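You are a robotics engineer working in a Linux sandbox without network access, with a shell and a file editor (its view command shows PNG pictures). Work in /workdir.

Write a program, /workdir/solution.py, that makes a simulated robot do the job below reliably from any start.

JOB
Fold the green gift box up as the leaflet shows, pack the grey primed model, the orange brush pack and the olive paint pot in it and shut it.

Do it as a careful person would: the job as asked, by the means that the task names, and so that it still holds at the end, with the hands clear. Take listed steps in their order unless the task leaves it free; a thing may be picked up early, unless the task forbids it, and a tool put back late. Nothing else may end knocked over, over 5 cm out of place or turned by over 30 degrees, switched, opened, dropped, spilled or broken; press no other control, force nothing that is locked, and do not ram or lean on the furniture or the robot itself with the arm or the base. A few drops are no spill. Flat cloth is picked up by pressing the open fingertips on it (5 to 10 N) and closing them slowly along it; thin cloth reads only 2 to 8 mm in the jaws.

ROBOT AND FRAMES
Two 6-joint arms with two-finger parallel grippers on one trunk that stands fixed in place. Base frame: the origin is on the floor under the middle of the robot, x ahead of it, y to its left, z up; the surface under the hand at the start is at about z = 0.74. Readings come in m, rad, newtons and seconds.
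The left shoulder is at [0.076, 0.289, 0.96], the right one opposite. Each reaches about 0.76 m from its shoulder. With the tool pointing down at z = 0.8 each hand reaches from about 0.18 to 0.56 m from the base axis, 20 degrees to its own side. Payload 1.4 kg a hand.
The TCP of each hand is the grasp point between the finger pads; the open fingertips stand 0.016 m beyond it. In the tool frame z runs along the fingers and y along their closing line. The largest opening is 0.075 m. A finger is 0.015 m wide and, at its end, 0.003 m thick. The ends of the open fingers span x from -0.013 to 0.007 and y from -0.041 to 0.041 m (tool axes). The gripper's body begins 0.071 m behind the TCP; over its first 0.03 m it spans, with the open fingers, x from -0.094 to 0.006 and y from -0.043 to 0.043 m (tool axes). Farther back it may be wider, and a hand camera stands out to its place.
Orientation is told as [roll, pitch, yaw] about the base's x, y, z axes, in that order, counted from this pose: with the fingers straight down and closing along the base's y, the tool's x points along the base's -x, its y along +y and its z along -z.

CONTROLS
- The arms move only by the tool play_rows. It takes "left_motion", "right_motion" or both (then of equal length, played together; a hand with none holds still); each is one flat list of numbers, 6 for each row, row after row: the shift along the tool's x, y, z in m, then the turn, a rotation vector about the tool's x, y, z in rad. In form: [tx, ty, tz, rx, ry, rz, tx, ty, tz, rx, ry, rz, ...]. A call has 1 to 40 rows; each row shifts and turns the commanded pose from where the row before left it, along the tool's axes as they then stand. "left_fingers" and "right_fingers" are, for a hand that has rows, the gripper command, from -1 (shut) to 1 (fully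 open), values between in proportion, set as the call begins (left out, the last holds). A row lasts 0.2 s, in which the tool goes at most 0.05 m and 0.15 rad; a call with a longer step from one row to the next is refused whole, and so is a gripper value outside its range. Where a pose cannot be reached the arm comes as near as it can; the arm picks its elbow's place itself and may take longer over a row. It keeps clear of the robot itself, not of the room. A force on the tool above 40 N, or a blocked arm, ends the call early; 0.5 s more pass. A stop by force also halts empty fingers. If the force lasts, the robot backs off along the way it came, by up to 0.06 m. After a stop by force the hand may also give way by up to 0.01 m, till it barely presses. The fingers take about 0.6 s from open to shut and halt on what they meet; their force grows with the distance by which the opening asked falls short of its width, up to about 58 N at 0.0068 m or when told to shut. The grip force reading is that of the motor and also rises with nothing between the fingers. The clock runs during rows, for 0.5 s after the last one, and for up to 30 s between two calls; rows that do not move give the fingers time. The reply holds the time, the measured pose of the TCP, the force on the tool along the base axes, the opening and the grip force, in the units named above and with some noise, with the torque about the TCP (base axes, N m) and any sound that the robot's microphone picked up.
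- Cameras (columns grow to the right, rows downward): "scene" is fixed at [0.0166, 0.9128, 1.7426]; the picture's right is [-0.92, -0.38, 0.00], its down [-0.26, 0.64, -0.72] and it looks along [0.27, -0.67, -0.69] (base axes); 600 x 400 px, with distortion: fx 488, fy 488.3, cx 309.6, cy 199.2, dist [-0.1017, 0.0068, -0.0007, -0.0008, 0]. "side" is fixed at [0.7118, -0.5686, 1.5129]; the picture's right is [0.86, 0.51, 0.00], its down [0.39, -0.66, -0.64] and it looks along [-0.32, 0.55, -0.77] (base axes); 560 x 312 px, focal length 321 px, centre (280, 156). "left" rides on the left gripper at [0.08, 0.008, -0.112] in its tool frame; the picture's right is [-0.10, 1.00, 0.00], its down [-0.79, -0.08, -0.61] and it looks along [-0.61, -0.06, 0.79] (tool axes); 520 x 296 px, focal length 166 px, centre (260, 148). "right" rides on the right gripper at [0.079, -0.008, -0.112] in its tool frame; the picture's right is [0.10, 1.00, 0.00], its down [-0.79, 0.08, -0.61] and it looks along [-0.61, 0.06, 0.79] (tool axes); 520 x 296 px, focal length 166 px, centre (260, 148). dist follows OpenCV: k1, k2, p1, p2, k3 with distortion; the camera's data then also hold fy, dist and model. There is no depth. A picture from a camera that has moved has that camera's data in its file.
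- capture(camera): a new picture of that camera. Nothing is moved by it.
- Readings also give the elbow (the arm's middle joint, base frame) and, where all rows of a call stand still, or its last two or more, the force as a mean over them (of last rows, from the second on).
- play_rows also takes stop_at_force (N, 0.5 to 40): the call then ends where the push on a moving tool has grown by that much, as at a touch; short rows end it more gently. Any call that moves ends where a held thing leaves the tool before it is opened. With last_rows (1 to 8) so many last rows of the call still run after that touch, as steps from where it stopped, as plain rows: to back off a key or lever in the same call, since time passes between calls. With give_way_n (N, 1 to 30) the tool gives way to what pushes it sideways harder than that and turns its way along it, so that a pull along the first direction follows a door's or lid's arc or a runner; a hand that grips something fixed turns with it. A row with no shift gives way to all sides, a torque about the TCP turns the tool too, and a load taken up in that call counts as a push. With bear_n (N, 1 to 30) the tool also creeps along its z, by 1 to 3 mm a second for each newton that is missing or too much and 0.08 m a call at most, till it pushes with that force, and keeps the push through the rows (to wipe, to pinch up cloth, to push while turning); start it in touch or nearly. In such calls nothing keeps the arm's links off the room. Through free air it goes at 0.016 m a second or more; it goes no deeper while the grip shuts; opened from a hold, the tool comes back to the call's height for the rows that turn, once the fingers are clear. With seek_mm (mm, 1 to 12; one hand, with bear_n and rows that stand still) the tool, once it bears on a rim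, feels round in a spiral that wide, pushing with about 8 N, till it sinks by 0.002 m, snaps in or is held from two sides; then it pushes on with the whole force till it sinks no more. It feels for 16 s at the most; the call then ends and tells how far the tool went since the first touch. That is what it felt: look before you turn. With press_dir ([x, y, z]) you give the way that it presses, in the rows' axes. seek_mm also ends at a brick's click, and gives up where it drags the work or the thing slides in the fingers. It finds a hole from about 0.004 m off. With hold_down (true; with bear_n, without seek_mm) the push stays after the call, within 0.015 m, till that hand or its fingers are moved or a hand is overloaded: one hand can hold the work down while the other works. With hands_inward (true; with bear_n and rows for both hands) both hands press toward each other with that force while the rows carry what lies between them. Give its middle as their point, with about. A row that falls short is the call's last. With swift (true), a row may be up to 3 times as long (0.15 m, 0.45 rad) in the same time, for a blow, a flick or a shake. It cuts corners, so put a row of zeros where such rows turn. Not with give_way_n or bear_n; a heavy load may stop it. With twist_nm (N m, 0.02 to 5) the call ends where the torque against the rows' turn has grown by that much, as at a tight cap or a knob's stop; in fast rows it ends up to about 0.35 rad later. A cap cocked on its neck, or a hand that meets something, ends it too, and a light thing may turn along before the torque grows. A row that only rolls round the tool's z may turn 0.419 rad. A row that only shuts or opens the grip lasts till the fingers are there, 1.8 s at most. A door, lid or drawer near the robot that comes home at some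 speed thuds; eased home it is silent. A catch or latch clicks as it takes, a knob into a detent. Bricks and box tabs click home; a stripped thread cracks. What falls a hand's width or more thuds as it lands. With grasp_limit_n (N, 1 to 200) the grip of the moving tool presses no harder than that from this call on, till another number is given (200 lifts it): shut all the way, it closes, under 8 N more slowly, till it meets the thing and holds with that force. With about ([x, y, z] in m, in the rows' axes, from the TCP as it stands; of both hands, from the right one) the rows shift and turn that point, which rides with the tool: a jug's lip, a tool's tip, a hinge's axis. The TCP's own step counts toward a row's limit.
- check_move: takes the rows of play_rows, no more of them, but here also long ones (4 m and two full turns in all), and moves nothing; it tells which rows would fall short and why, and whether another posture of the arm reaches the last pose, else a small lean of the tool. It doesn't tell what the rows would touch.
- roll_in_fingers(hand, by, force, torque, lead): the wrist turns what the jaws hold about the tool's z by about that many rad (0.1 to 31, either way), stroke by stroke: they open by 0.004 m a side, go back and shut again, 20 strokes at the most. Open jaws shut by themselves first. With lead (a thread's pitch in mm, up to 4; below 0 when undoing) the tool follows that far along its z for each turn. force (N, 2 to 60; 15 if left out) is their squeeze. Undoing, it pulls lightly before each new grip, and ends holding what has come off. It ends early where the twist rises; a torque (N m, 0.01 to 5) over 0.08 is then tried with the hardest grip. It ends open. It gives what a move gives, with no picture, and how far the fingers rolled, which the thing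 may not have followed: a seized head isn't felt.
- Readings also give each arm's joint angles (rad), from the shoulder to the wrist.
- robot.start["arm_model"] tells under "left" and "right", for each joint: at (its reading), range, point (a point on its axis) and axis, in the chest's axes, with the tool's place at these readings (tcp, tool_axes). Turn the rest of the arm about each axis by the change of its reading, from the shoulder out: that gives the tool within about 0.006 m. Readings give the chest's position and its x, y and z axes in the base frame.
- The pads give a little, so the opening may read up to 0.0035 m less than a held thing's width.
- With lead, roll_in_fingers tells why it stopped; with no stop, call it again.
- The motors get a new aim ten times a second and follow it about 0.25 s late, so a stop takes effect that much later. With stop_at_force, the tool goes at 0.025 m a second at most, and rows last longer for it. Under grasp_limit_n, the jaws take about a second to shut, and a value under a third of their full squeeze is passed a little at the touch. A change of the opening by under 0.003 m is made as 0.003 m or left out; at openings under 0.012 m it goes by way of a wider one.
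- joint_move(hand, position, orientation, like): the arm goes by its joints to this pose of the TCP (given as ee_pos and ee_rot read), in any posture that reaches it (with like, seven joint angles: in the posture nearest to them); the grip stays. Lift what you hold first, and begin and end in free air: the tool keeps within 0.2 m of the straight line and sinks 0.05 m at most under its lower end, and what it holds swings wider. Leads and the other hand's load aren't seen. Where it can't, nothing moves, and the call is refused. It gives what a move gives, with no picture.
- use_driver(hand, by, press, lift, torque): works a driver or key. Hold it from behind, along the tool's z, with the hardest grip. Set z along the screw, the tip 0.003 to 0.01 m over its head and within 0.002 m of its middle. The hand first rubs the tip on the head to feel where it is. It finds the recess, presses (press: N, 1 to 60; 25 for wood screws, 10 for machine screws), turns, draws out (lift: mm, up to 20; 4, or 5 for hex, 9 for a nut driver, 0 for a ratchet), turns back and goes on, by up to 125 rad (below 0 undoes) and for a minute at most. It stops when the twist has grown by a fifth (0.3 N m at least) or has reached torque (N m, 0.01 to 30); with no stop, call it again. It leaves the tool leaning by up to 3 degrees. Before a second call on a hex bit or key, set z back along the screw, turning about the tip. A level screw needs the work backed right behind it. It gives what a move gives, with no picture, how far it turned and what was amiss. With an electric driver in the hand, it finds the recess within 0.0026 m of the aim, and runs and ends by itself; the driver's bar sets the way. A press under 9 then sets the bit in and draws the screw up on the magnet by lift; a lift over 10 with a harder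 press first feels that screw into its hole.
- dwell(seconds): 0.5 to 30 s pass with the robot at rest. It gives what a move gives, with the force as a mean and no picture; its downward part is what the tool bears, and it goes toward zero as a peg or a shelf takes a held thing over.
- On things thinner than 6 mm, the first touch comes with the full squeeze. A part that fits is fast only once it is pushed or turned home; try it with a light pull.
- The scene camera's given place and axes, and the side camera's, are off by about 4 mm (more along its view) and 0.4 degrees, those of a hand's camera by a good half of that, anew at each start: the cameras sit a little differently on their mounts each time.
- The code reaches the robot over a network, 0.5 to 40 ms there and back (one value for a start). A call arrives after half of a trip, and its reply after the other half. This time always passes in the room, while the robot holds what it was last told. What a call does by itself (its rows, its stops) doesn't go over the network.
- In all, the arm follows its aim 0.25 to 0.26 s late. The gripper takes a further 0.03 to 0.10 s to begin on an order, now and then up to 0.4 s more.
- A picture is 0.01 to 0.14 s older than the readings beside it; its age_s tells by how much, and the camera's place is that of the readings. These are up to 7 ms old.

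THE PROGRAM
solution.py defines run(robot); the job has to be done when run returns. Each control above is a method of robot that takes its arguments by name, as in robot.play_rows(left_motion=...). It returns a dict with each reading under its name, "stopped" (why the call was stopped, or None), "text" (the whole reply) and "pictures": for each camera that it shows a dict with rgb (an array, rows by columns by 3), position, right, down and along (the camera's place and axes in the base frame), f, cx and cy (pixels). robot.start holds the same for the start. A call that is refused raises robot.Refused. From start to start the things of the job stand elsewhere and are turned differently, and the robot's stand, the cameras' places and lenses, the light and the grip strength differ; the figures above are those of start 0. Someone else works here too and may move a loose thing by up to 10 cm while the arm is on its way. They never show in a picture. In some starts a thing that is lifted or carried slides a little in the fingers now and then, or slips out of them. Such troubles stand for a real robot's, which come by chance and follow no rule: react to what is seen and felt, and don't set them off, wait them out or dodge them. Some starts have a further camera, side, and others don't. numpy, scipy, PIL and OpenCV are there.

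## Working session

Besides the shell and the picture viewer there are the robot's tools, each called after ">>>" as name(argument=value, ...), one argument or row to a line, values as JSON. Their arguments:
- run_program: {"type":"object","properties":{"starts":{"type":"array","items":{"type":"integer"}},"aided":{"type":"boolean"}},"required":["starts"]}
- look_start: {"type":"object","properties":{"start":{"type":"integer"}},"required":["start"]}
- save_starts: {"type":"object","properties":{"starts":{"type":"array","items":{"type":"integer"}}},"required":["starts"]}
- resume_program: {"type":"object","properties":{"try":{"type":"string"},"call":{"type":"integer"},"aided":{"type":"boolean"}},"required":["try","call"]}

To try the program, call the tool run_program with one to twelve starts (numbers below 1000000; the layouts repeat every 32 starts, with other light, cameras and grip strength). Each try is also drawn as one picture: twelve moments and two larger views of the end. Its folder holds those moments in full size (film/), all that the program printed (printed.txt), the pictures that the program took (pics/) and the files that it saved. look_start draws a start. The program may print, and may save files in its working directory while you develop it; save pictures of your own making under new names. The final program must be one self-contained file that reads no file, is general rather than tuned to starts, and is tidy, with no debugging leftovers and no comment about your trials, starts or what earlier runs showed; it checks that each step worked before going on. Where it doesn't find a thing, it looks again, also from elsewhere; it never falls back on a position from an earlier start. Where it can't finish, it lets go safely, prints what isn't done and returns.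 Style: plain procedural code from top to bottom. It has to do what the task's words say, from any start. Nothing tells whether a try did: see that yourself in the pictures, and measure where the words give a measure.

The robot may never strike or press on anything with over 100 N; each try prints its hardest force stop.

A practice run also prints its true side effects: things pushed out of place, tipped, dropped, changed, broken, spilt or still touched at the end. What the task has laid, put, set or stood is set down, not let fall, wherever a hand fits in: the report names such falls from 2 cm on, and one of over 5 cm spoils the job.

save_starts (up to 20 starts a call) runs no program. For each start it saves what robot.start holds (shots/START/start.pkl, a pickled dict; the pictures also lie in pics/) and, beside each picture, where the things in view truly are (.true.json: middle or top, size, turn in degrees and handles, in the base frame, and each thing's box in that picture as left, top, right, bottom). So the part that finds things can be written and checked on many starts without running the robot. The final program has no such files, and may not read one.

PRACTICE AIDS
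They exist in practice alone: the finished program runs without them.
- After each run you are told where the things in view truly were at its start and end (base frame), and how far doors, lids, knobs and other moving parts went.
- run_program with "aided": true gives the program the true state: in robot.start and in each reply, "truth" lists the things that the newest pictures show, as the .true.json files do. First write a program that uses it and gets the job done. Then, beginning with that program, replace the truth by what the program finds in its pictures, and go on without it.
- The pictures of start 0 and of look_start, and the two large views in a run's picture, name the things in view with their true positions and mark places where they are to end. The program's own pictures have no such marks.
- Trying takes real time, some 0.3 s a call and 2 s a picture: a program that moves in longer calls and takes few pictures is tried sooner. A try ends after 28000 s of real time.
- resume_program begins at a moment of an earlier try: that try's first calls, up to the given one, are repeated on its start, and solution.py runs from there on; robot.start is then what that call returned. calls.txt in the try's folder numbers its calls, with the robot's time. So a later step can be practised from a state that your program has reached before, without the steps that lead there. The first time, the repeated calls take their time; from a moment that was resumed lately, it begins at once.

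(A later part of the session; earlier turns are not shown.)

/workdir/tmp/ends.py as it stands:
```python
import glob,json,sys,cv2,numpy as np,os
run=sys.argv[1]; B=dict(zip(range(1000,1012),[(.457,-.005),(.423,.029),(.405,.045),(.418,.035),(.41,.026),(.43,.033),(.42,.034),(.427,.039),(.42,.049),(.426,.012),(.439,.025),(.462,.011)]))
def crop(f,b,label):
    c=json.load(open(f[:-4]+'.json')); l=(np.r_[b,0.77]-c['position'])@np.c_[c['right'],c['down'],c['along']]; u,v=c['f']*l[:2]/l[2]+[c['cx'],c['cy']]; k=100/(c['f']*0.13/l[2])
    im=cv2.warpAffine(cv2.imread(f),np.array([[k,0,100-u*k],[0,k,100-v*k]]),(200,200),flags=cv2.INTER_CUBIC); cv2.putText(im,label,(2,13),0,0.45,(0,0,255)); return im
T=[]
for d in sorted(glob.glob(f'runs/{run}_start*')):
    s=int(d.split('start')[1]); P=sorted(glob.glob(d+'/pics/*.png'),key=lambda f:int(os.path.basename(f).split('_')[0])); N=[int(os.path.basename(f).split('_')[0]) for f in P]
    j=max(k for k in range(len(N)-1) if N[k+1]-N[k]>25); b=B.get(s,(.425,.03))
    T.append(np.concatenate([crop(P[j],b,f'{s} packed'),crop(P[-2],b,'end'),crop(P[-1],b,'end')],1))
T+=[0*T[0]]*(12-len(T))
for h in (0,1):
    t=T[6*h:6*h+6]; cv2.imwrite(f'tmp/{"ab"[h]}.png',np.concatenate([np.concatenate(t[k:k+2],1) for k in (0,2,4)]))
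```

>>> run_program(
  starts=[1022,1023,1024,1025,1026,1027,1028,1029,1030,1031],
)

```text
start 1022: the program ran to its end; ended at 1521 s after 729 calls; force stops 0; side effects: none; picture: runs/142_start1022/film.png
truly, at the start (base frame, m): green gift box middle [0.408, 0.066, 0.741], turned -12.0 degrees; grey primed model middle [0.517, -0.165, 0.757], turned 39.0 degrees; green gift box inside top [0.408, 0.068, 0.743], turned -12.0 degrees; orange brush pack middle [0.312, -0.264, 0.75], turned -126.0 degrees; olive paint pot middle [0.305, -0.168, 0.756], turned 30.0 degrees; green gift box left side middle [0.294, 0.091, 0.741], turned to 0.0 degrees (shut 90.0, open 0.0); green gift box left back ear middle [0.316, 0.189, 0.741], turned to 0.0 degrees (shut 90.0, open 0.0); green gift box left front ear middle [0.273, -0.009, 0.741], turned to -0.0 degrees (shut 90.0, open 0.0); green gift box back wall middle [0.429, 0.165, 0.741], turned to -0.0 degrees (shut 90.0, open 0.0); green gift box front wall middle [0.386, -0.033, 0.741], turned to -0.0 degrees (shut 90.0, open 0.0); green gift box wall top middle [0.38, -0.06, 0.741], turned to -0.0 degrees (shut 90.0, open 0.0); green gift box inner wall middle [0.374, -0.087, 0.741], turned to -0.0 degrees (shut 90.0, open 0.0); green gift box left lid wing middle [0.347, 0.284, 0.741], turned to 0.0 degrees (shut 90.0, open 0.0); green gift box right side middle [0.521, 0.041, 0.741], turned to 0.0 degrees (shut 90.0, open 0.0); green gift box lid middle [0.45, 0.259, 0.741], turned to 0.0 degrees (shut 90.0, open 0.0); green gift box right back ear middle [0.543, 0.14, 0.741], turned to 0.0 degrees (shut 90.0, open 0.0)
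truly, at the end (base frame, m): green gift box middle [0.411, 0.044, 0.741], turned 18.0 degrees; grey primed model middle [0.404, 0.072, 0.76], turned 107.0 degrees; green gift box inside top [0.41, 0.045, 0.743], turned 18.0 degrees; orange brush pack middle [0.401, 0.008, 0.753], turned -162.0 degrees; olive paint pot middle [0.476, 0.034, 0.759], turned 50.0 degrees; blue box lid middle [0.436, -0.545, 0.757], turned -90.0 degrees; green gift box back wall middle [0.387, 0.117, 0.766], turned to 87.6 degrees (shut 90.0, open 0.0); green gift box left back ear middle [0.327, 0.093, 0.766], turned to 89.4 degrees (shut 90.0, open 0.0); green gift box right back ear middle [0.449, 0.133, 0.766], turned to 89.4 degrees (shut 90.0, open 0.0)
truly, parts that move: green gift box left side turns from 90 (shut) to 0 (open) degrees: 0 at the start, 0 to 151.6 on the way, 89.7 at the end; green gift box left back ear turns from 90 (shut) to 0 (open) degrees: 0 at the start, -41.7 to 148.1 on the way, 89.4 at the end; green gift box left front ear turns from 90 (shut) to 0 (open) degrees: -0 at the start, -41.3 to 130.1 on the way, 89.6 at the end; green gift box back wall turns from 90 (shut) to 0 (open) degrees: -0 at the start, -1.8 to 90.5 on the way, 87.6 at the end; green gift box front wall turns from 90 (shut) to 0 (open) degrees: -0 at the start, -6 to 90.5 on the way, 89.4 at the end; green gift box wall top turns from 90 (shut) to 0 (open) degrees: -0 at the start, -0.7 to 91.4 on the way, 89.5 at the end; green gift box inner wall turns from 90 (shut) to 0 (open) degrees: -0 at the start, -2.9 to 111.7 on the way, 89.7 at the end; green gift box left lid wing turns from 90 (shut) to 0 (open) degrees: 0 at the start, 0 to 154.1 on the way, 91.8 at the end
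The box is folded, packed and shut.

start 1023: the program ran to its end; ended at 1500 s after 708 calls; force stops 0; side effects: none; picture: runs/142_start1023/film.png
truly, at the start (base frame, m): green gift box middle [0.43, 0.302, 0.741], turned -3.0 degrees; grey primed model middle [0.613, -0.02, 0.757], turned 62.0 degrees; green gift box inside top [0.43, 0.303, 0.743], turned -3.0 degrees; orange brush pack middle [0.427, -0.06, 0.75], turned -42.0 degrees; olive paint pot middle [0.394, 0.035, 0.756], turned -171.0 degrees; green gift box left side middle [0.314, 0.308, 0.741], turned to 0.0 degrees (shut 90.0, open 0.0); green gift box left front ear middle [0.309, 0.206, 0.741], turned to -0.0 degrees (shut 90.0, open 0.0); blue box lid middle [0.436, -0.445, 0.757], turned -90.0 degrees; green gift box front wall middle [0.424, 0.201, 0.741], turned to -0.0 degrees (shut 90.0, open 0.0); green gift box left back ear middle [0.32, 0.409, 0.741], turned to 0.0 degrees (shut 90.0, open 0.0); green gift box wall top middle [0.423, 0.173, 0.741], turned to -0.0 degrees (shut 90.0, open 0.0); green gift box inner wall middle [0.421, 0.145, 0.741], turned to -0.0 degrees (shut 90.0, open 0.0); green gift box back wall middle [0.435, 0.403, 0.741], turned to -0.0 degrees (shut 90.0, open 0.0); green gift box right side middle [0.546, 0.295, 0.741], turned to 0.0 degrees (shut 90.0, open 0.0); green gift box left lid wing middle [0.335, 0.508, 0.741], turned to 0.0 degrees (shut 90.0, open 0.0); green gift box right front ear middle [0.54, 0.193, 0.741], turned to -0.0 degrees (shut 90.0, open 0.0)
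truly, at the end (base frame, m): green gift box middle [0.44, 0.041, 0.741], turned 23.0 degrees; grey primed model middle [0.43, 0.071, 0.76], turned 113.0 degrees; green gift box inside top [0.439, 0.043, 0.743], turned 23.0 degrees; orange brush pack middle [0.432, 0.005, 0.753], turned 23.0 degrees; olive paint pot middle [0.5, 0.039, 0.759], turned -88.0 degrees; blue box lid middle [0.436, -0.445, 0.757], turned -90.0 degrees; green gift box back wall middle [0.409, 0.113, 0.766], turned to 87.6 degrees (shut 90.0, open 0.0); green gift box left back ear middle [0.352, 0.084, 0.766], turned to 89.4 degrees (shut 90.0, open 0.0); green gift box right back ear middle [0.47, 0.134, 0.766], turned to 89.4 degrees (shut 90.0, open 0.0)
truly, parts that move: green gift box left side turns from 90 (shut) to 0 (open) degrees: 0 at the start, 0 to 152.1 on the way, 89.9 at the end; green gift box left front ear turns from 90 (shut) to 0 (open) degrees: -0 at the start, -43.1 to 129.9 on the way, 89.6 at the end; green gift box front wall turns from 90 (shut) to 0 (open) degrees: -0 at the start, -3 to 90.5 on the way, 89.5 at the end; green gift box left back ear turns from 90 (shut) to 0 (open) degrees: 0 at the start, -43.5 to 148.3 on the way, 89.4 at the end; green gift box wall top turns from 90 (shut) to 0 (open) degrees: -0 at the start, -1.5 to 96.9 on the way, 92.7 at the end; green gift box inner wall turns from 90 (shut) to 0 (open) degrees: -0 at the start, -2.5 to 109.6 on the way, 87.2 at the end; green gift box back wall turns from 90 (shut) to 0 (open) degrees: -0 at the start, -2.5 to 90.5 on the way, 87.6 at the end; green gift box right side turns from 90 (shut) to 0 (open) degrees: 0 at the start, -0.1 to 147.3 on the way, 89.8 at the end
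The box is folded, packed and shut.

start 1024: the program ran to its end; ended at 1472 s after 706 calls; force stops 0; side effects: none; picture: runs/142_start1024/film.png
truly, at the start (base frame, m): green gift box middle [0.437, 0.139, 0.741], turned -6.0 degrees; grey primed model middle [0.368, -0.155, 0.757], turned 150.0 degrees; green gift box inside top [0.437, 0.14, 0.743], turned -6.0 degrees; orange brush pack middle [0.527, -0.315, 0.75], turned -24.0 degrees; olive paint pot middle [0.549, -0.1, 0.756], turned -145.0 degrees; green gift box left side middle [0.322, 0.15, 0.741], turned to 0.0 degrees (shut 90.0, open 0.0); green gift box left front ear middle [0.312, 0.048, 0.741], turned to -0.0 degrees (shut 90.0, open 0.0); green gift box left back ear middle [0.332, 0.251, 0.741], turned to 0.0 degrees (shut 90.0, open 0.0); green gift box front wall middle [0.427, 0.038, 0.741], turned to -0.0 degrees (shut 90.0, open 0.0); green gift box wall top middle [0.424, 0.01, 0.741], turned to -0.0 degrees (shut 90.0, open 0.0); green gift box inner wall middle [0.422, -0.017, 0.741], turned to 0.0 degrees (shut 90.0, open 0.0); green gift box back wall middle [0.447, 0.24, 0.741], turned to -0.0 degrees (shut 90.0, open 0.0); green gift box left lid wing middle [0.352, 0.349, 0.741], turned to 0.0 degrees (shut 90.0, open 0.0); green gift box right side middle [0.553, 0.127, 0.741], turned to 0.0 degrees (shut 90.0, open 0.0); green gift box right front ear middle [0.542, 0.025, 0.741], turned to -0.0 degrees (shut 90.0, open 0.0); green gift box lid middle [0.457, 0.335, 0.741], turned to 0.0 degrees (shut 90.0, open 0.0)
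truly, at the end (base frame, m): green gift box middle [0.418, 0.042, 0.741], turned 19.0 degrees; grey primed model middle [0.414, 0.071, 0.76], turned 106.0 degrees; green gift box inside top [0.418, 0.043, 0.743], turned 19.0 degrees; olive paint pot middle [0.485, 0.038, 0.759], turned -125.0 degrees; green gift box back wall middle [0.394, 0.115, 0.766], turned to 87.6 degrees (shut 90.0, open 0.0); blue box lid middle [0.486, -0.645, 0.757], turned -90.0 degrees; green gift box left back ear middle [0.335, 0.091, 0.765], turned to 89.5 degrees (shut 90.0, open 0.0); green gift box right back ear middle [0.456, 0.132, 0.766], turned to 89.4 degrees (shut 90.0, open 0.0); green gift box lid middle [0.416, 0.049, 0.788], turned to 94.7 degrees (shut 90.0, open 0.0)
truly, parts that move: green gift box left side turns from 90 (shut) to 0 (open) degrees: 0 at the start, 0 to 158.9 on the way, 91.5 at the end; green gift box left front ear turns from 90 (shut) to 0 (open) degrees: -0 at the start, -65.8 to 131 on the way, 89.6 at the end; green gift box left back ear turns from 90 (shut) to 0 (open) degrees: 0 at the start, -66.2 to 149.6 on the way, 89.5 at the end; green gift box front wall turns from 90 (shut) to 0 (open) degrees: -0 at the start, -4.9 to 90.5 on the way, 89.4 at the end; green gift box wall top turns from 90 (shut) to 0 (open) degrees: -0 at the start, -0.2 to 92.1 on the way, 90.5 at the end; green gift box inner wall turns from 90 (shut) to 0 (open) degrees: 0 at the start, -4.4 to 110.9 on the way, 88.7 at the end; green gift box back wall turns from 90 (shut) to 0 (open) degrees: -0 at the start, -2.9 to 90.5 on the way, 87.6 at the end; green gift box left lid wing turns from 90 (shut) to 0 (open) degrees: 0 at the start, 0 to 154.4 on the way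, 92.1 at the end
The box is folded, packed and shut.

start 1025: the program ran to its end; ended at 1567 s after 757 calls; force stops 0; side effects: none; picture: runs/142_start1025/film.png
truly, at the start (base frame, m): green gift box middle [0.515, 0.249, 0.741], turned 12.0 degrees; grey primed model middle [0.428, -0.08, 0.757], turned -170.0 degrees; green gift box inside top [0.514, 0.25, 0.743], turned 12.0 degrees; orange brush pack middle [0.648, -0.198, 0.75], turned 149.0 degrees; olive paint pot middle [0.51, -0.099, 0.756], turned -142.0 degrees; green gift box left side middle [0.401, 0.224, 0.741], turned to 0.0 degrees (shut 90.0, open 0.0); green gift box left front ear middle [0.423, 0.124, 0.741], turned to -0.0 degrees (shut 90.0, open 0.0); green gift box left back ear middle [0.38, 0.322, 0.741], turned to 0.0 degrees (shut 90.0, open 0.0); blue box lid middle [0.486, -0.545, 0.757], turned -90.0 degrees; green gift box front wall middle [0.536, 0.15, 0.741], turned to -0.0 degrees (shut 90.0, open 0.0); green gift box wall top middle [0.542, 0.123, 0.741], turned to -0.0 degrees (shut 90.0, open 0.0); green gift box left lid wing middle [0.368, 0.422, 0.741], turned to 0.0 degrees (shut 90.0, open 0.0); green gift box inner wall middle [0.548, 0.096, 0.741], turned to 0.0 degrees (shut 90.0, open 0.0); green gift box back wall middle [0.493, 0.348, 0.741], turned to -0.0 degrees (shut 90.0, open 0.0); green gift box lid middle [0.472, 0.441, 0.741], turned to 0.0 degrees (shut 90.0, open 0.0)
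truly, at the end (base frame, m): green gift box middle [0.415, 0.022, 0.741], turned 12.0 degrees; grey primed model middle [0.407, 0.054, 0.76], turned 103.0 degrees; green gift box inside top [0.415, 0.024, 0.743], turned 12.0 degrees; orange brush pack middle [0.401, -0.011, 0.753], turned -167.0 degrees; olive paint pot middle [0.476, 0.01, 0.759], turned -130.0 degrees; blue box lid middle [0.486, -0.545, 0.757], turned -90.0 degrees; green gift box back wall middle [0.398, 0.098, 0.766], turned to 87.5 degrees (shut 90.0, open 0.0); green gift box left back ear middle [0.337, 0.08, 0.766], turned to 89.4 degrees (shut 90.0, open 0.0); green gift box left front ear middle [0.37, -0.063, 0.766], turned to 89.6 degrees (shut 90.0, open 0.0); green gift box right back ear middle [0.462, 0.108, 0.766], turned to 89.4 degrees (shut 90.0, open 0.0)
truly, parts that move: green gift box left side turns from 90 (shut) to 0 (open) degrees: 0 at the start, 0 to 151.1 on the way, 89.9 at the end; green gift box left front ear turns from 90 (shut) to 0 (open) degrees: -0 at the start, -39.7 to 131.3 on the way, 89.6 at the end; green gift box left back ear turns from 90 (shut) to 0 (open) degrees: 0 at the start, -40.2 to 148.3 on the way, 89.4 at the end; green gift box front wall turns from 90 (shut) to 0 (open) degrees: -0 at the start, -4.1 to 90.5 on the way, 89.4 at the end; green gift box wall top turns from 90 (shut) to 0 (open) degrees: -0 at the start, -2 to 96.2 on the way, 90.4 at the end; green gift box left lid wing turns from 90 (shut) to 0 (open) degrees: 0 at the start, 0 to 154.1 on the way, 91.6 at the end; green gift box inner wall turns from 90 (shut) to 0 (open) degrees: 0 at the start, -1.3 to 108.8 on the way, 88.8 at the end; green gift box back wall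 turns from 90 (shut) to 0 (open) degrees: -0 at the start, -1.8 to 90.5 on the way, 87.5 at the end
The box is folded, packed and shut.

start 1026: the program ran to its end; ended at 1815 s after 883 calls; force stops 1, the hardest at 40 N; side effects: none; picture: runs/142_start1026/film.png
truly, at the start (base frame, m): green gift box middle [0.367, 0.29, 0.741], turned 172.0 degrees; grey primed model middle [0.499, -0.181, 0.757], turned -95.0 degrees; green gift box inside top [0.367, 0.288, 0.743], turned 172.0 degrees; orange brush pack middle [0.339, -0.095, 0.75], turned -73.0 degrees; olive paint pot middle [0.54, -0.107, 0.756], turned 118.0 degrees; green gift box back wall middle [0.353, 0.189, 0.741], turned to -0.0 degrees (shut 90.0, open 0.0); green gift box front wall middle [0.38, 0.39, 0.741], turned to -0.0 degrees (shut 90.0, open 0.0); green gift box left side middle [0.482, 0.274, 0.741], turned to 0.0 degrees (shut 90.0, open 0.0); green gift box right side middle [0.252, 0.306, 0.741], turned to -0.0 degrees (shut 90.0, open 0.0); green gift box wall top middle [0.384, 0.418, 0.741], turned to -0.0 degrees (shut 90.0, open 0.0); green gift box lid flap middle [0.328, 0.004, 0.741], turned to 0.0 degrees (shut 90.0, open 0.0); green gift box left back ear middle [0.468, 0.174, 0.741], turned to 0.0 degrees (shut 90.0, open 0.0); green gift box left front ear middle [0.496, 0.376, 0.741], turned to -0.0 degrees (shut 90.0, open 0.0); green gift box right back ear middle [0.238, 0.206, 0.741], turned to 0.0 degrees (shut 90.0, open 0.0); green gift box inner wall middle [0.388, 0.445, 0.741], turned to -0.0 degrees (shut 90.0, open 0.0); green gift box right front ear middle [0.266, 0.407, 0.741], turned to -0.0 degrees (shut 90.0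, open 0.0)
truly, at the end (base frame, m): green gift box middle [0.431, 0.037, 0.741], turned 16.0 degrees; grey primed model middle [0.426, 0.067, 0.76], turned -72.0 degrees; green gift box inside top [0.43, 0.038, 0.743], turned 16.0 degrees; orange brush pack middle [0.418, 0.001, 0.753], turned -165.0 degrees; olive paint pot middle [0.494, 0.028, 0.759], turned 175.0 degrees; blue box lid middle [0.436, -0.545, 0.757], turned -90.0 degrees; green gift box back wall middle [0.409, 0.111, 0.766], turned to 87.6 degrees (shut 90.0, open 0.0); green gift box left back ear middle [0.348, 0.089, 0.766], turned to 89.4 degrees (shut 90.0, open 0.0); green gift box right back ear middle [0.472, 0.125, 0.766], turned to 89.4 degrees (shut 90.0, open 0.0); green gift box left front ear middle [0.391, -0.051, 0.766], turned to 89.6 degrees (shut 90.0, open 0.0); green gift box lid middle [0.429, 0.044, 0.787], turned to 94.8 degrees (shut 90.0, open 0.0)
truly, parts that move: green gift box back wall turns from 90 (shut) to 0 (open) degrees: -0 at the start, -1.7 to 90.5 on the way, 87.6 at the end; green gift box front wall turns from 90 (shut) to 0 (open) degrees: -0 at the start, -5.5 to 90.5 on the way, 89.4 at the end; green gift box left side turns from 90 (shut) to 0 (open) degrees: 0 at the start, 0 to 150.9 on the way, 89.7 at the end; green gift box right side turns from 90 (shut) to 0 (open) degrees: -0 at the start, -0 to 139.9 on the way, 89.7 at the end; green gift box wall top turns from 90 (shut) to 0 (open) degrees: -0 at the start, -0.2 to 93.5 on the way, 90.1 at the end; green gift box lid flap turns from 90 (shut) to 0 (open) degrees: 0 at the start, -1.6 to 118.1 on the way, 84.9 at the end; green gift box left back ear turns from 90 (shut) to 0 (open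) degrees: 0 at the start, -39.4 to 149.1 on the way, 89.4 at the end; green gift box left front ear turns from 90 (shut) to 0 (open) degrees: -0 at the start, -38.9 to 129.3 on the way, 89.6 at the end
The box is folded, packed and shut.

start 1027: the program ran to its end; ended at 1559 s after 735 calls; force stops 1, the hardest at 40 N; side effects: none; picture: runs/142_start1027/film.png
truly, at the start (base frame, m): green gift box middle [0.514, 0.041, 0.741], turned 18.0 degrees; grey primed model middle [0.625, -0.25, 0.757], turned 164.0 degrees; green gift box inside top [0.513, 0.043, 0.743], turned 18.0 degrees; orange brush pack middle [0.468, -0.269, 0.75], turned -89.0 degrees; olive paint pot middle [0.54, -0.267, 0.756], turned -40.0 degrees; green gift box left back ear middle [0.372, 0.101, 0.741], turned to 0.0 degrees (shut 90.0, open 0.0); green gift box left side middle [0.403, 0.005, 0.741], turned to 0.0 degrees (shut 90.0, open 0.0); green gift box left lid wing middle [0.351, 0.199, 0.741], turned to 0.0 degrees (shut 90.0, open 0.0); green gift box left front ear middle [0.435, -0.092, 0.741], turned to -0.0 degrees (shut 90.0, open 0.0); green gift box back wall middle [0.482, 0.137, 0.741], turned to -0.0 degrees (shut 90.0, open 0.0); green gift box lid middle [0.452, 0.229, 0.741], turned to 0.0 degrees (shut 90.0, open 0.0); green gift box inner wall middle [0.562, -0.108, 0.741], turned to 0.0 degrees (shut 90.0, open 0.0); green gift box wall top middle [0.554, -0.082, 0.741], turned to -0.0 degrees (shut 90.0, open 0.0); green gift box front wall middle [0.545, -0.055, 0.741], turned to -0.0 degrees (shut 90.0, open 0.0); green gift box lid flap middle [0.424, 0.315, 0.741], turned to 0.0 degrees (shut 90.0, open 0.0);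 green gift box right back ear middle [0.593, 0.173, 0.741], turned to 0.0 degrees (shut 90.0, open 0.0)
truly, at the end (base frame, m): green gift box middle [0.445, 0.01, 0.741], turned 16.0 degrees; grey primed model middle [0.445, 0.041, 0.76], turned 106.0 degrees; green gift box inside top [0.445, 0.011, 0.743], turned 16.0 degrees; orange brush pack middle [0.437, -0.025, 0.753], turned -164.0 degrees; olive paint pot middle [0.512, 0.0, 0.759], turned -23.0 degrees; blue box lid middle [0.536, -0.645, 0.757], turned -90.0 degrees; green gift box back wall middle [0.424, 0.084, 0.766], turned to 87.6 degrees (shut 90.0, open 0.0); green gift box left back ear middle [0.364, 0.062, 0.766], turned to 89.5 degrees (shut 90.0, open 0.0); green gift box left front ear middle [0.406, -0.078, 0.766], turned to 89.6 degrees (shut 90.0, open 0.0)
truly, parts that move: green gift box left back ear turns from 90 (shut) to 0 (open) degrees: 0 at the start, -57.6 to 149 on the way, 89.5 at the end; green gift box left side turns from 90 (shut) to 0 (open) degrees: 0 at the start, 0 to 156.2 on the way, 90.8 at the end; green gift box left lid wing turns from 90 (shut) to 0 (open) degrees: 0 at the start, 0 to 154.4 on the way, 92 at the end; green gift box left front ear turns from 90 (shut) to 0 (open) degrees: -0 at the start, -57.2 to 130 on the way, 89.6 at the end; green gift box back wall turns from 90 (shut) to 0 (open) degrees: -0 at the start, -2.4 to 90.5 on the way, 87.6 at the end; green gift box lid turns from 90 (shut) to 0 (open) degrees: 0 at the start, -2.3 to 94.9 on the way, 94.9 at the end; green gift box inner wall turns from 90 (shut) to 0 (open) degrees: 0 at the start, -2.9 to 109.8 on the way, 89.8 at the end; green gift box wall top turns from 90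 (shut) to 0 (open) degrees: -0 at the start, -1.4 to 90.7 on the way, 89.3 at the end
The box is folded, packed and shut.

start 1028: the program ran to its end; ended at 1523 s after 719 calls; force stops 0; side effects: none; picture: runs/142_start1028/film.png
truly, at the start (base frame, m): green gift box middle [0.422, 0.357, 0.741], turned 8.0 degrees; grey primed model middle [0.43, 0.028, 0.757], turned 180.0 degrees; green gift box inside top [0.422, 0.358, 0.743], turned 8.0 degrees; orange brush pack middle [0.55, 0.131, 0.75], turned -157.0 degrees; olive paint pot middle [0.358, -0.064, 0.756], turned 136.0 degrees; green gift box left side middle [0.307, 0.341, 0.741], turned to 0.0 degrees (shut 90.0, open 0.0); green gift box left back ear middle [0.293, 0.441, 0.741], turned to 0.0 degrees (shut 90.0, open 0.0); green gift box left front ear middle [0.32, 0.24, 0.741], turned to -0.0 degrees (shut 90.0, open 0.0); green gift box back wall middle [0.408, 0.457, 0.741], turned to -0.0 degrees (shut 90.0, open 0.0); green gift box front wall middle [0.435, 0.256, 0.741], turned to -0.0 degrees (shut 90.0, open 0.0); green gift box wall top middle [0.439, 0.229, 0.741], turned to -0.0 degrees (shut 90.0, open 0.0); green gift box left lid wing middle [0.29, 0.541, 0.741], turned to 0.0 degrees (shut 90.0, open 0.0); green gift box inner wall middle [0.443, 0.201, 0.741], turned to -0.0 degrees (shut 90.0, open 0.0); green gift box lid middle [0.396, 0.552, 0.741], turned to 0.0 degrees (shut 90.0, open 0.0); green gift box right side middle [0.537, 0.372, 0.741], turned to 0.0 degrees (shut 90.0, open 0.0); green gift box right back ear middle [0.523, 0.472, 0.741], turned to 0.0 degrees (shut 90.0, open 0.0)
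truly, at the end (base frame, m): green gift box middle [0.425, 0.039, 0.741], turned 24.0 degrees; grey primed model middle [0.417, 0.069, 0.76], turned 114.0 degrees; green gift box inside top [0.424, 0.04, 0.743], turned 24.0 degrees; orange brush pack middle [0.419, 0.001, 0.753], turned -156.0 degrees; olive paint pot middle [0.49, 0.038, 0.759], turned -160.0 degrees; blue box lid middle [0.486, -0.445, 0.757], turned -90.0 degrees; green gift box back wall middle [0.393, 0.109, 0.766], turned to 87.5 degrees (shut 90.0, open 0.0); green gift box right back ear middle [0.453, 0.132, 0.766], turned to 89.4 degrees (shut 90.0, open 0.0); green gift box left back ear middle [0.336, 0.079, 0.766], turned to 89.4 degrees (shut 90.0, open 0.0); green gift box lid middle [0.422, 0.045, 0.788], turned to 94.1 degrees (shut 90.0, open 0.0); green gift box left front ear middle [0.399, -0.054, 0.766], turned to 89.6 degrees (shut 90.0, open 0.0)
truly, parts that move: green gift box left side turns from 90 (shut) to 0 (open) degrees: 0 at the start, 0 to 149.9 on the way, 89.7 at the end; green gift box left back ear turns from 90 (shut) to 0 (open) degrees: 0 at the start, -35.3 to 147.3 on the way, 89.4 at the end; green gift box left front ear turns from 90 (shut) to 0 (open) degrees: -0 at the start, -34.8 to 130.3 on the way, 89.6 at the end; green gift box back wall turns from 90 (shut) to 0 (open) degrees: -0 at the start, -1.7 to 90.5 on the way, 87.5 at the end; green gift box front wall turns from 90 (shut) to 0 (open) degrees: -0 at the start, -5.1 to 90.5 on the way, 89.4 at the end; green gift box wall top turns from 90 (shut) to 0 (open) degrees: -0 at the start, -1.2 to 91.8 on the way, 91.7 at the end; green gift box left lid wing turns from 90 (shut) to 0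 (open) degrees: 0 at the start, 0 to 153.8 on the way, 91.2 at the end; green gift box inner wall turns from 90 (shut) to 0 (open) degrees: -0 at the start, -2 to 110.1 on the way, 87.5 at the end
The box is folded, packed and shut.

start 1029: the program ran to its end; ended at 1434 s after 684 calls; force stops 0; side effects: none; picture: runs/142_start1029/film.png
truly, at the start (base frame, m): green gift box middle [0.513, 0.112, 0.741], turned 11.0 degrees; grey primed model middle [0.557, -0.183, 0.757], turned 149.0 degrees; green gift box inside top [0.513, 0.113, 0.743], turned 11.0 degrees; orange brush pack middle [0.39, -0.261, 0.75], turned 174.0 degrees; olive paint pot middle [0.437, -0.161, 0.756], turned -77.0 degrees; green gift box left side middle [0.399, 0.089, 0.741], turned to 0.0 degrees (shut 90.0, open 0.0); green gift box left back ear middle [0.38, 0.188, 0.741], turned to 0.0 degrees (shut 90.0, open 0.0); green gift box left front ear middle [0.419, -0.011, 0.741], turned to -0.0 degrees (shut 90.0, open 0.0); green gift box left lid wing middle [0.371, 0.288, 0.741], turned to 0.0 degrees (shut 90.0, open 0.0); green gift box back wall middle [0.494, 0.211, 0.741], turned to -0.0 degrees (shut 90.0, open 0.0); green gift box front wall middle [0.533, 0.012, 0.741], turned to -0.0 degrees (shut 90.0, open 0.0); green gift box inner wall middle [0.543, -0.042, 0.741], turned to -0.0 degrees (shut 90.0, open 0.0); green gift box lid middle [0.475, 0.305, 0.741], turned to 0.0 degrees (shut 90.0, open 0.0); green gift box wall top middle [0.538, -0.015, 0.741], turned to -0.0 degrees (shut 90.0, open 0.0); green gift box lid flap middle [0.457, 0.395, 0.741], turned to 0.0 degrees (shut 90.0, open 0.0)
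truly, at the end (base frame, m): green gift box middle [0.415, 0.033, 0.741], turned 16.0 degrees; grey primed model middle [0.414, 0.064, 0.76], turned 107.0 degrees; orange brush pack middle [0.408, 0.0, 0.753], turned -163.0 degrees; olive paint pot middle [0.482, 0.025, 0.759], turned -59.0 degrees; blue box lid middle [0.486, -0.595, 0.757], turned -90.0 degrees; green gift box back wall middle [0.393, 0.108, 0.766], turned to 87.6 degrees (shut 90.0, open 0.0); green gift box left back ear middle [0.333, 0.086, 0.766], turned to 89.4 degrees (shut 90.0, open 0.0); green gift box right back ear middle [0.456, 0.122, 0.766], turned to 89.4 degrees (shut 90.0, open 0.0)
truly, parts that move: green gift box left side turns from 90 (shut) to 0 (open) degrees: 0 at the start, 0 to 150.5 on the way, 89.8 at the end; green gift box left back ear turns from 90 (shut) to 0 (open) degrees: 0 at the start, -37.8 to 147.9 on the way, 89.4 at the end; green gift box left front ear turns from 90 (shut) to 0 (open) degrees: -0 at the start, -37.3 to 130.3 on the way, 89.6 at the end; green gift box left lid wing turns from 90 (shut) to 0 (open) degrees: 0 at the start, 0 to 154.6 on the way, 92 at the end; green gift box back wall turns from 90 (shut) to 0 (open) degrees: -0 at the start, -3.6 to 90.5 on the way, 87.6 at the end; green gift box front wall turns from 90 (shut) to 0 (open) degrees: -0 at the start, -6.5 to 90.5 on the way, 89.4 at the end; green gift box inner wall turns from 90 (shut) to 0 (open) degrees: -0 at the start, -3.9 to 110 on the way, 89.4 at the end; green gift box lid turns from 90 (shut) to 0 (open) degrees: 0 at the start, -1.2 to 95 on the way, 95 at the end
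The box is folded, packed and shut.

start 1030: the program ran to its end; ended at 1585 s after 758 calls; force stops 0; side effects: none; picture: runs/142_start1030/film.png
truly, at the start (base frame, m): green gift box middle [0.389, 0.116, 0.741], turned -35.0 degrees; grey primed model middle [0.589, -0.11, 0.757], turned 60.0 degrees; green gift box inside top [0.39, 0.117, 0.743], turned -35.0 degrees; orange brush pack middle [0.311, -0.156, 0.75], turned -1.0 degrees; olive paint pot middle [0.353, -0.246, 0.756], turned -167.0 degrees; green gift box left side middle [0.293, 0.182, 0.741], turned to 0.0 degrees (shut 90.0, open 0.0); green gift box left front ear middle [0.235, 0.097, 0.741], turned to -0.0 degrees (shut 90.0, open 0.0); green gift box front wall middle [0.331, 0.032, 0.741], turned to -0.0 degrees (shut 90.0, open 0.0); green gift box wall top middle [0.315, 0.009, 0.741], turned to -0.0 degrees (shut 90.0, open 0.0); green gift box inner wall middle [0.3, -0.013, 0.741], turned to 0.0 degrees (shut 90.0, open 0.0); green gift box left back ear middle [0.351, 0.264, 0.741], turned to 0.0 degrees (shut 90.0, open 0.0); green gift box back wall middle [0.446, 0.199, 0.741], turned to -0.0 degrees (shut 90.0, open 0.0); green gift box right front ear middle [0.426, -0.035, 0.741], turned to -0.0 degrees (shut 90.0, open 0.0); green gift box right side middle [0.484, 0.049, 0.741], turned to 0.0 degrees (shut 90.0, open 0.0); green gift box right back ear middle [0.541, 0.132, 0.741], turned to 0.0 degrees (shut 90.0, open 0.0); green gift box left lid wing middle [0.416, 0.34, 0.741], turned to 0.0 degrees (shut 90.0, open 0.0)
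truly, at the end (base frame, m): green gift box middle [0.423, 0.05, 0.741], turned 26.0 degrees; grey primed model middle [0.413, 0.078, 0.76], turned 116.0 degrees; green gift box inside top [0.423, 0.051, 0.743], turned 26.0 degrees; orange brush pack middle [0.419, 0.014, 0.753], turned 25.0 degrees; olive paint pot middle [0.487, 0.05, 0.759], turned -144.0 degrees; blue box lid middle [0.436, -0.595, 0.757], turned -90.0 degrees; green gift box back wall middle [0.39, 0.12, 0.766], turned to 87.6 degrees (shut 90.0, open 0.0); green gift box right back ear middle [0.449, 0.144, 0.766], turned to 89.5 degrees (shut 90.0, open 0.0); green gift box left back ear middle [0.334, 0.088, 0.766], turned to 89.4 degrees (shut 90.0, open 0.0); green gift box lid middle [0.42, 0.056, 0.787], turned to 95.0 degrees (shut 90.0, open 0.0)
truly, parts that move: green gift box left side turns from 90 (shut) to 0 (open) degrees: 0 at the start, 0 to 152.6 on the way, 90.1 at the end; green gift box left front ear turns from 90 (shut) to 0 (open) degrees: -0 at the start, -45.1 to 130 on the way, 89.6 at the end; green gift box front wall turns from 90 (shut) to 0 (open) degrees: -0 at the start, -5.6 to 90.5 on the way, 89.5 at the end; green gift box wall top turns from 90 (shut) to 0 (open) degrees: -0 at the start, -1 to 96.8 on the way, 92.1 at the end; green gift box inner wall turns from 90 (shut) to 0 (open) degrees: 0 at the start, -3 to 111.7 on the way, 87.6 at the end; green gift box left back ear turns from 90 (shut) to 0 (open) degrees: 0 at the start, -45.6 to 148.3 on the way, 89.4 at the end; green gift box back wall turns from 90 (shut) to 0 (open) degrees: -0 at the start, -1.9 to 90.5 on the way, 87.6 at the end; green gift box right front ear turns from 90 (shut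) to 0 (open) degrees: -0 at the start, -28.3 to 130.1 on the way, 89.6 at the end
The box is folded, packed and shut.

start 1031: the program ran to its end; ended at 1780 s after 816 calls; force stops 0; side effects: none; picture: runs/142_start1031/film.png
truly, at the start (base frame, m): green gift box middle [0.38, 0.164, 0.741], turned 3.0 degrees; grey primed model middle [0.405, -0.061, 0.757], turned 140.0 degrees; green gift box inside top [0.38, 0.166, 0.743], turned 3.0 degrees; orange brush pack middle [0.253, -0.059, 0.75], turned 142.0 degrees; olive paint pot middle [0.504, -0.087, 0.756], turned 144.0 degrees; green gift box left side middle [0.264, 0.158, 0.741], turned to 0.0 degrees (shut 90.0, open 0.0); green gift box left back ear middle [0.259, 0.259, 0.741], turned to 0.0 degrees (shut 90.0, open 0.0); green gift box left front ear middle [0.269, 0.056, 0.741], turned to -0.0 degrees (shut 90.0, open 0.0); green gift box front wall middle [0.385, 0.063, 0.741], turned to -0.0 degrees (shut 90.0, open 0.0); green gift box back wall middle [0.375, 0.265, 0.741], turned to -0.0 degrees (shut 90.0, open 0.0); green gift box inner wall middle [0.388, 0.008, 0.741], turned to 0.0 degrees (shut 90.0, open 0.0); green gift box wall top middle [0.387, 0.035, 0.741], turned to -0.0 degrees (shut 90.0, open 0.0); green gift box right side middle [0.496, 0.17, 0.741], turned to 0.0 degrees (shut 90.0, open 0.0); green gift box left lid wing middle [0.264, 0.359, 0.741], turned to 0.0 degrees (shut 90.0, open 0.0); green gift box lid middle [0.37, 0.361, 0.741], turned to 0.0 degrees (shut 90.0, open 0.0); green gift box right back ear middle [0.491, 0.271, 0.741], turned to 0.0 degrees (shut 90.0, open 0.0)
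truly, at the end (base frame, m): green gift box middle [0.441, 0.029, 0.741], turned 21.0 degrees; grey primed model middle [0.436, 0.062, 0.76], turned 110.0 degrees; green gift box inside top [0.441, 0.031, 0.743], turned 21.0 degrees; orange brush pack middle [0.434, -0.007, 0.753], turned -160.0 degrees; olive paint pot middle [0.503, 0.024, 0.759], turned -180.0 degrees; blue box lid middle [0.386, -0.495, 0.757], turned -90.0 degrees; green gift box back wall middle [0.414, 0.102, 0.766], turned to 87.6 degrees (shut 90.0, open 0.0); green gift box left back ear middle [0.356, 0.076, 0.766], turned to 89.4 degrees (shut 90.0, open 0.0); green gift box left front ear middle [0.409, -0.061, 0.766], turned to 89.6 degrees (shut 90.0, open 0.0); green gift box right back ear middle [0.475, 0.121, 0.766], turned to 89.5 degrees (shut 90.0, open 0.0)
truly, parts that move: green gift box left side turns from 90 (shut) to 0 (open) degrees: 0 at the start, 0 to 148.6 on the way, 89.8 at the end; green gift box left back ear turns from 90 (shut) to 0 (open) degrees: 0 at the start, -30 to 147.7 on the way, 89.4 at the end; green gift box left front ear turns from 90 (shut) to 0 (open) degrees: -0 at the start, -29.4 to 129.8 on the way, 89.6 at the end; green gift box front wall turns from 90 (shut) to 0 (open) degrees: -0 at the start, -4.4 to 90.5 on the way, 89.4 at the end; green gift box back wall turns from 90 (shut) to 0 (open) degrees: -0 at the start, -3.4 to 90.5 on the way, 87.6 at the end; green gift box inner wall turns from 90 (shut) to 0 (open) degrees: 0 at the start, -4.2 to 109.5 on the way, 89.2 at the end; green gift box wall top turns from 90 (shut) to 0 (open) degrees: -0 at the start, -0.4 to 96 on the way, 90.1 at the end; green gift box right side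 turns from 90 (shut) to 0 (open) degrees: 0 at the start, 0 to 153.3 on the way, 90.4 at the end
The box is folded, packed and shut.
```

```bash
cd /workdir; sed -i 's/^def crop/B.update(zip(range(1022,1032),[(.411,.044),(.44,.041),(.418,.042),(.415,.022),(.431,.037),(.445,.01),(.425,.039),(.415,.033),(.423,.05),(.441,.029)]))\ndef crop/' tmp/ends.py; python3 tmp/ends.py 142; for s in 1026 1027; do echo == $s; grep -n -i -E "stop|force" runs/142_start$s/calls.txt | grep -v stop_at_force | cut -c1-260 | head -5; done; cat runs/142_start10*/printed.txt | sort | uniq -c; md5sum solution.py
```

```text
== 1026
== 1027
     10 The box is folded, packed and shut.
fb82696f0644ae8adf1285b60f28f9e8  solution.py
```

View /workdir/tmp/a.png

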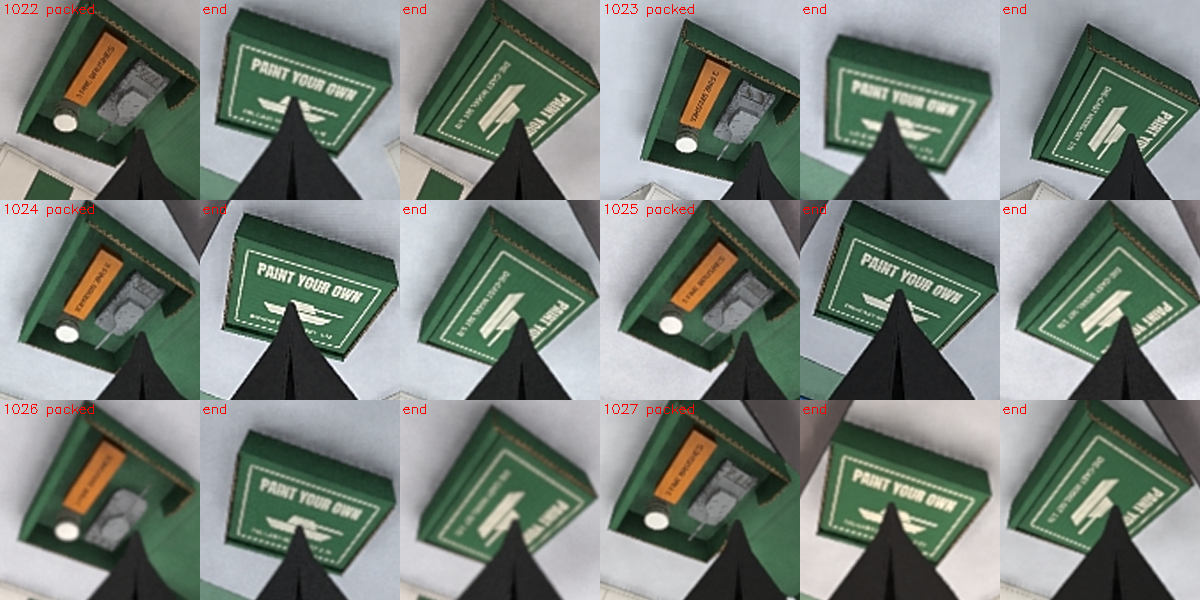

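View /workdir/tmp/b.png

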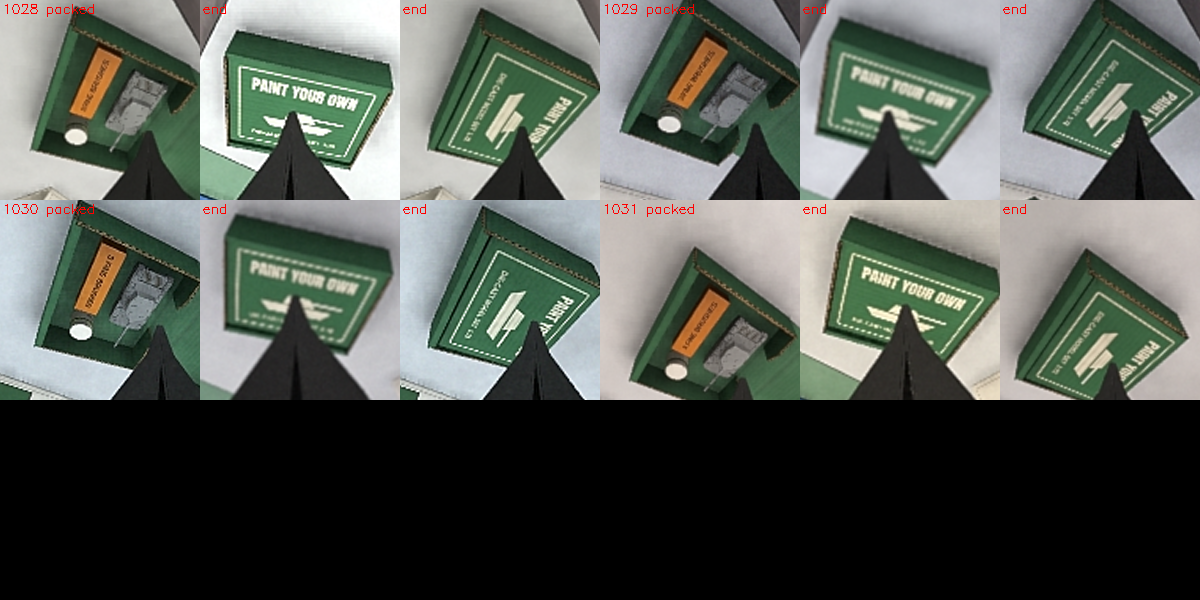

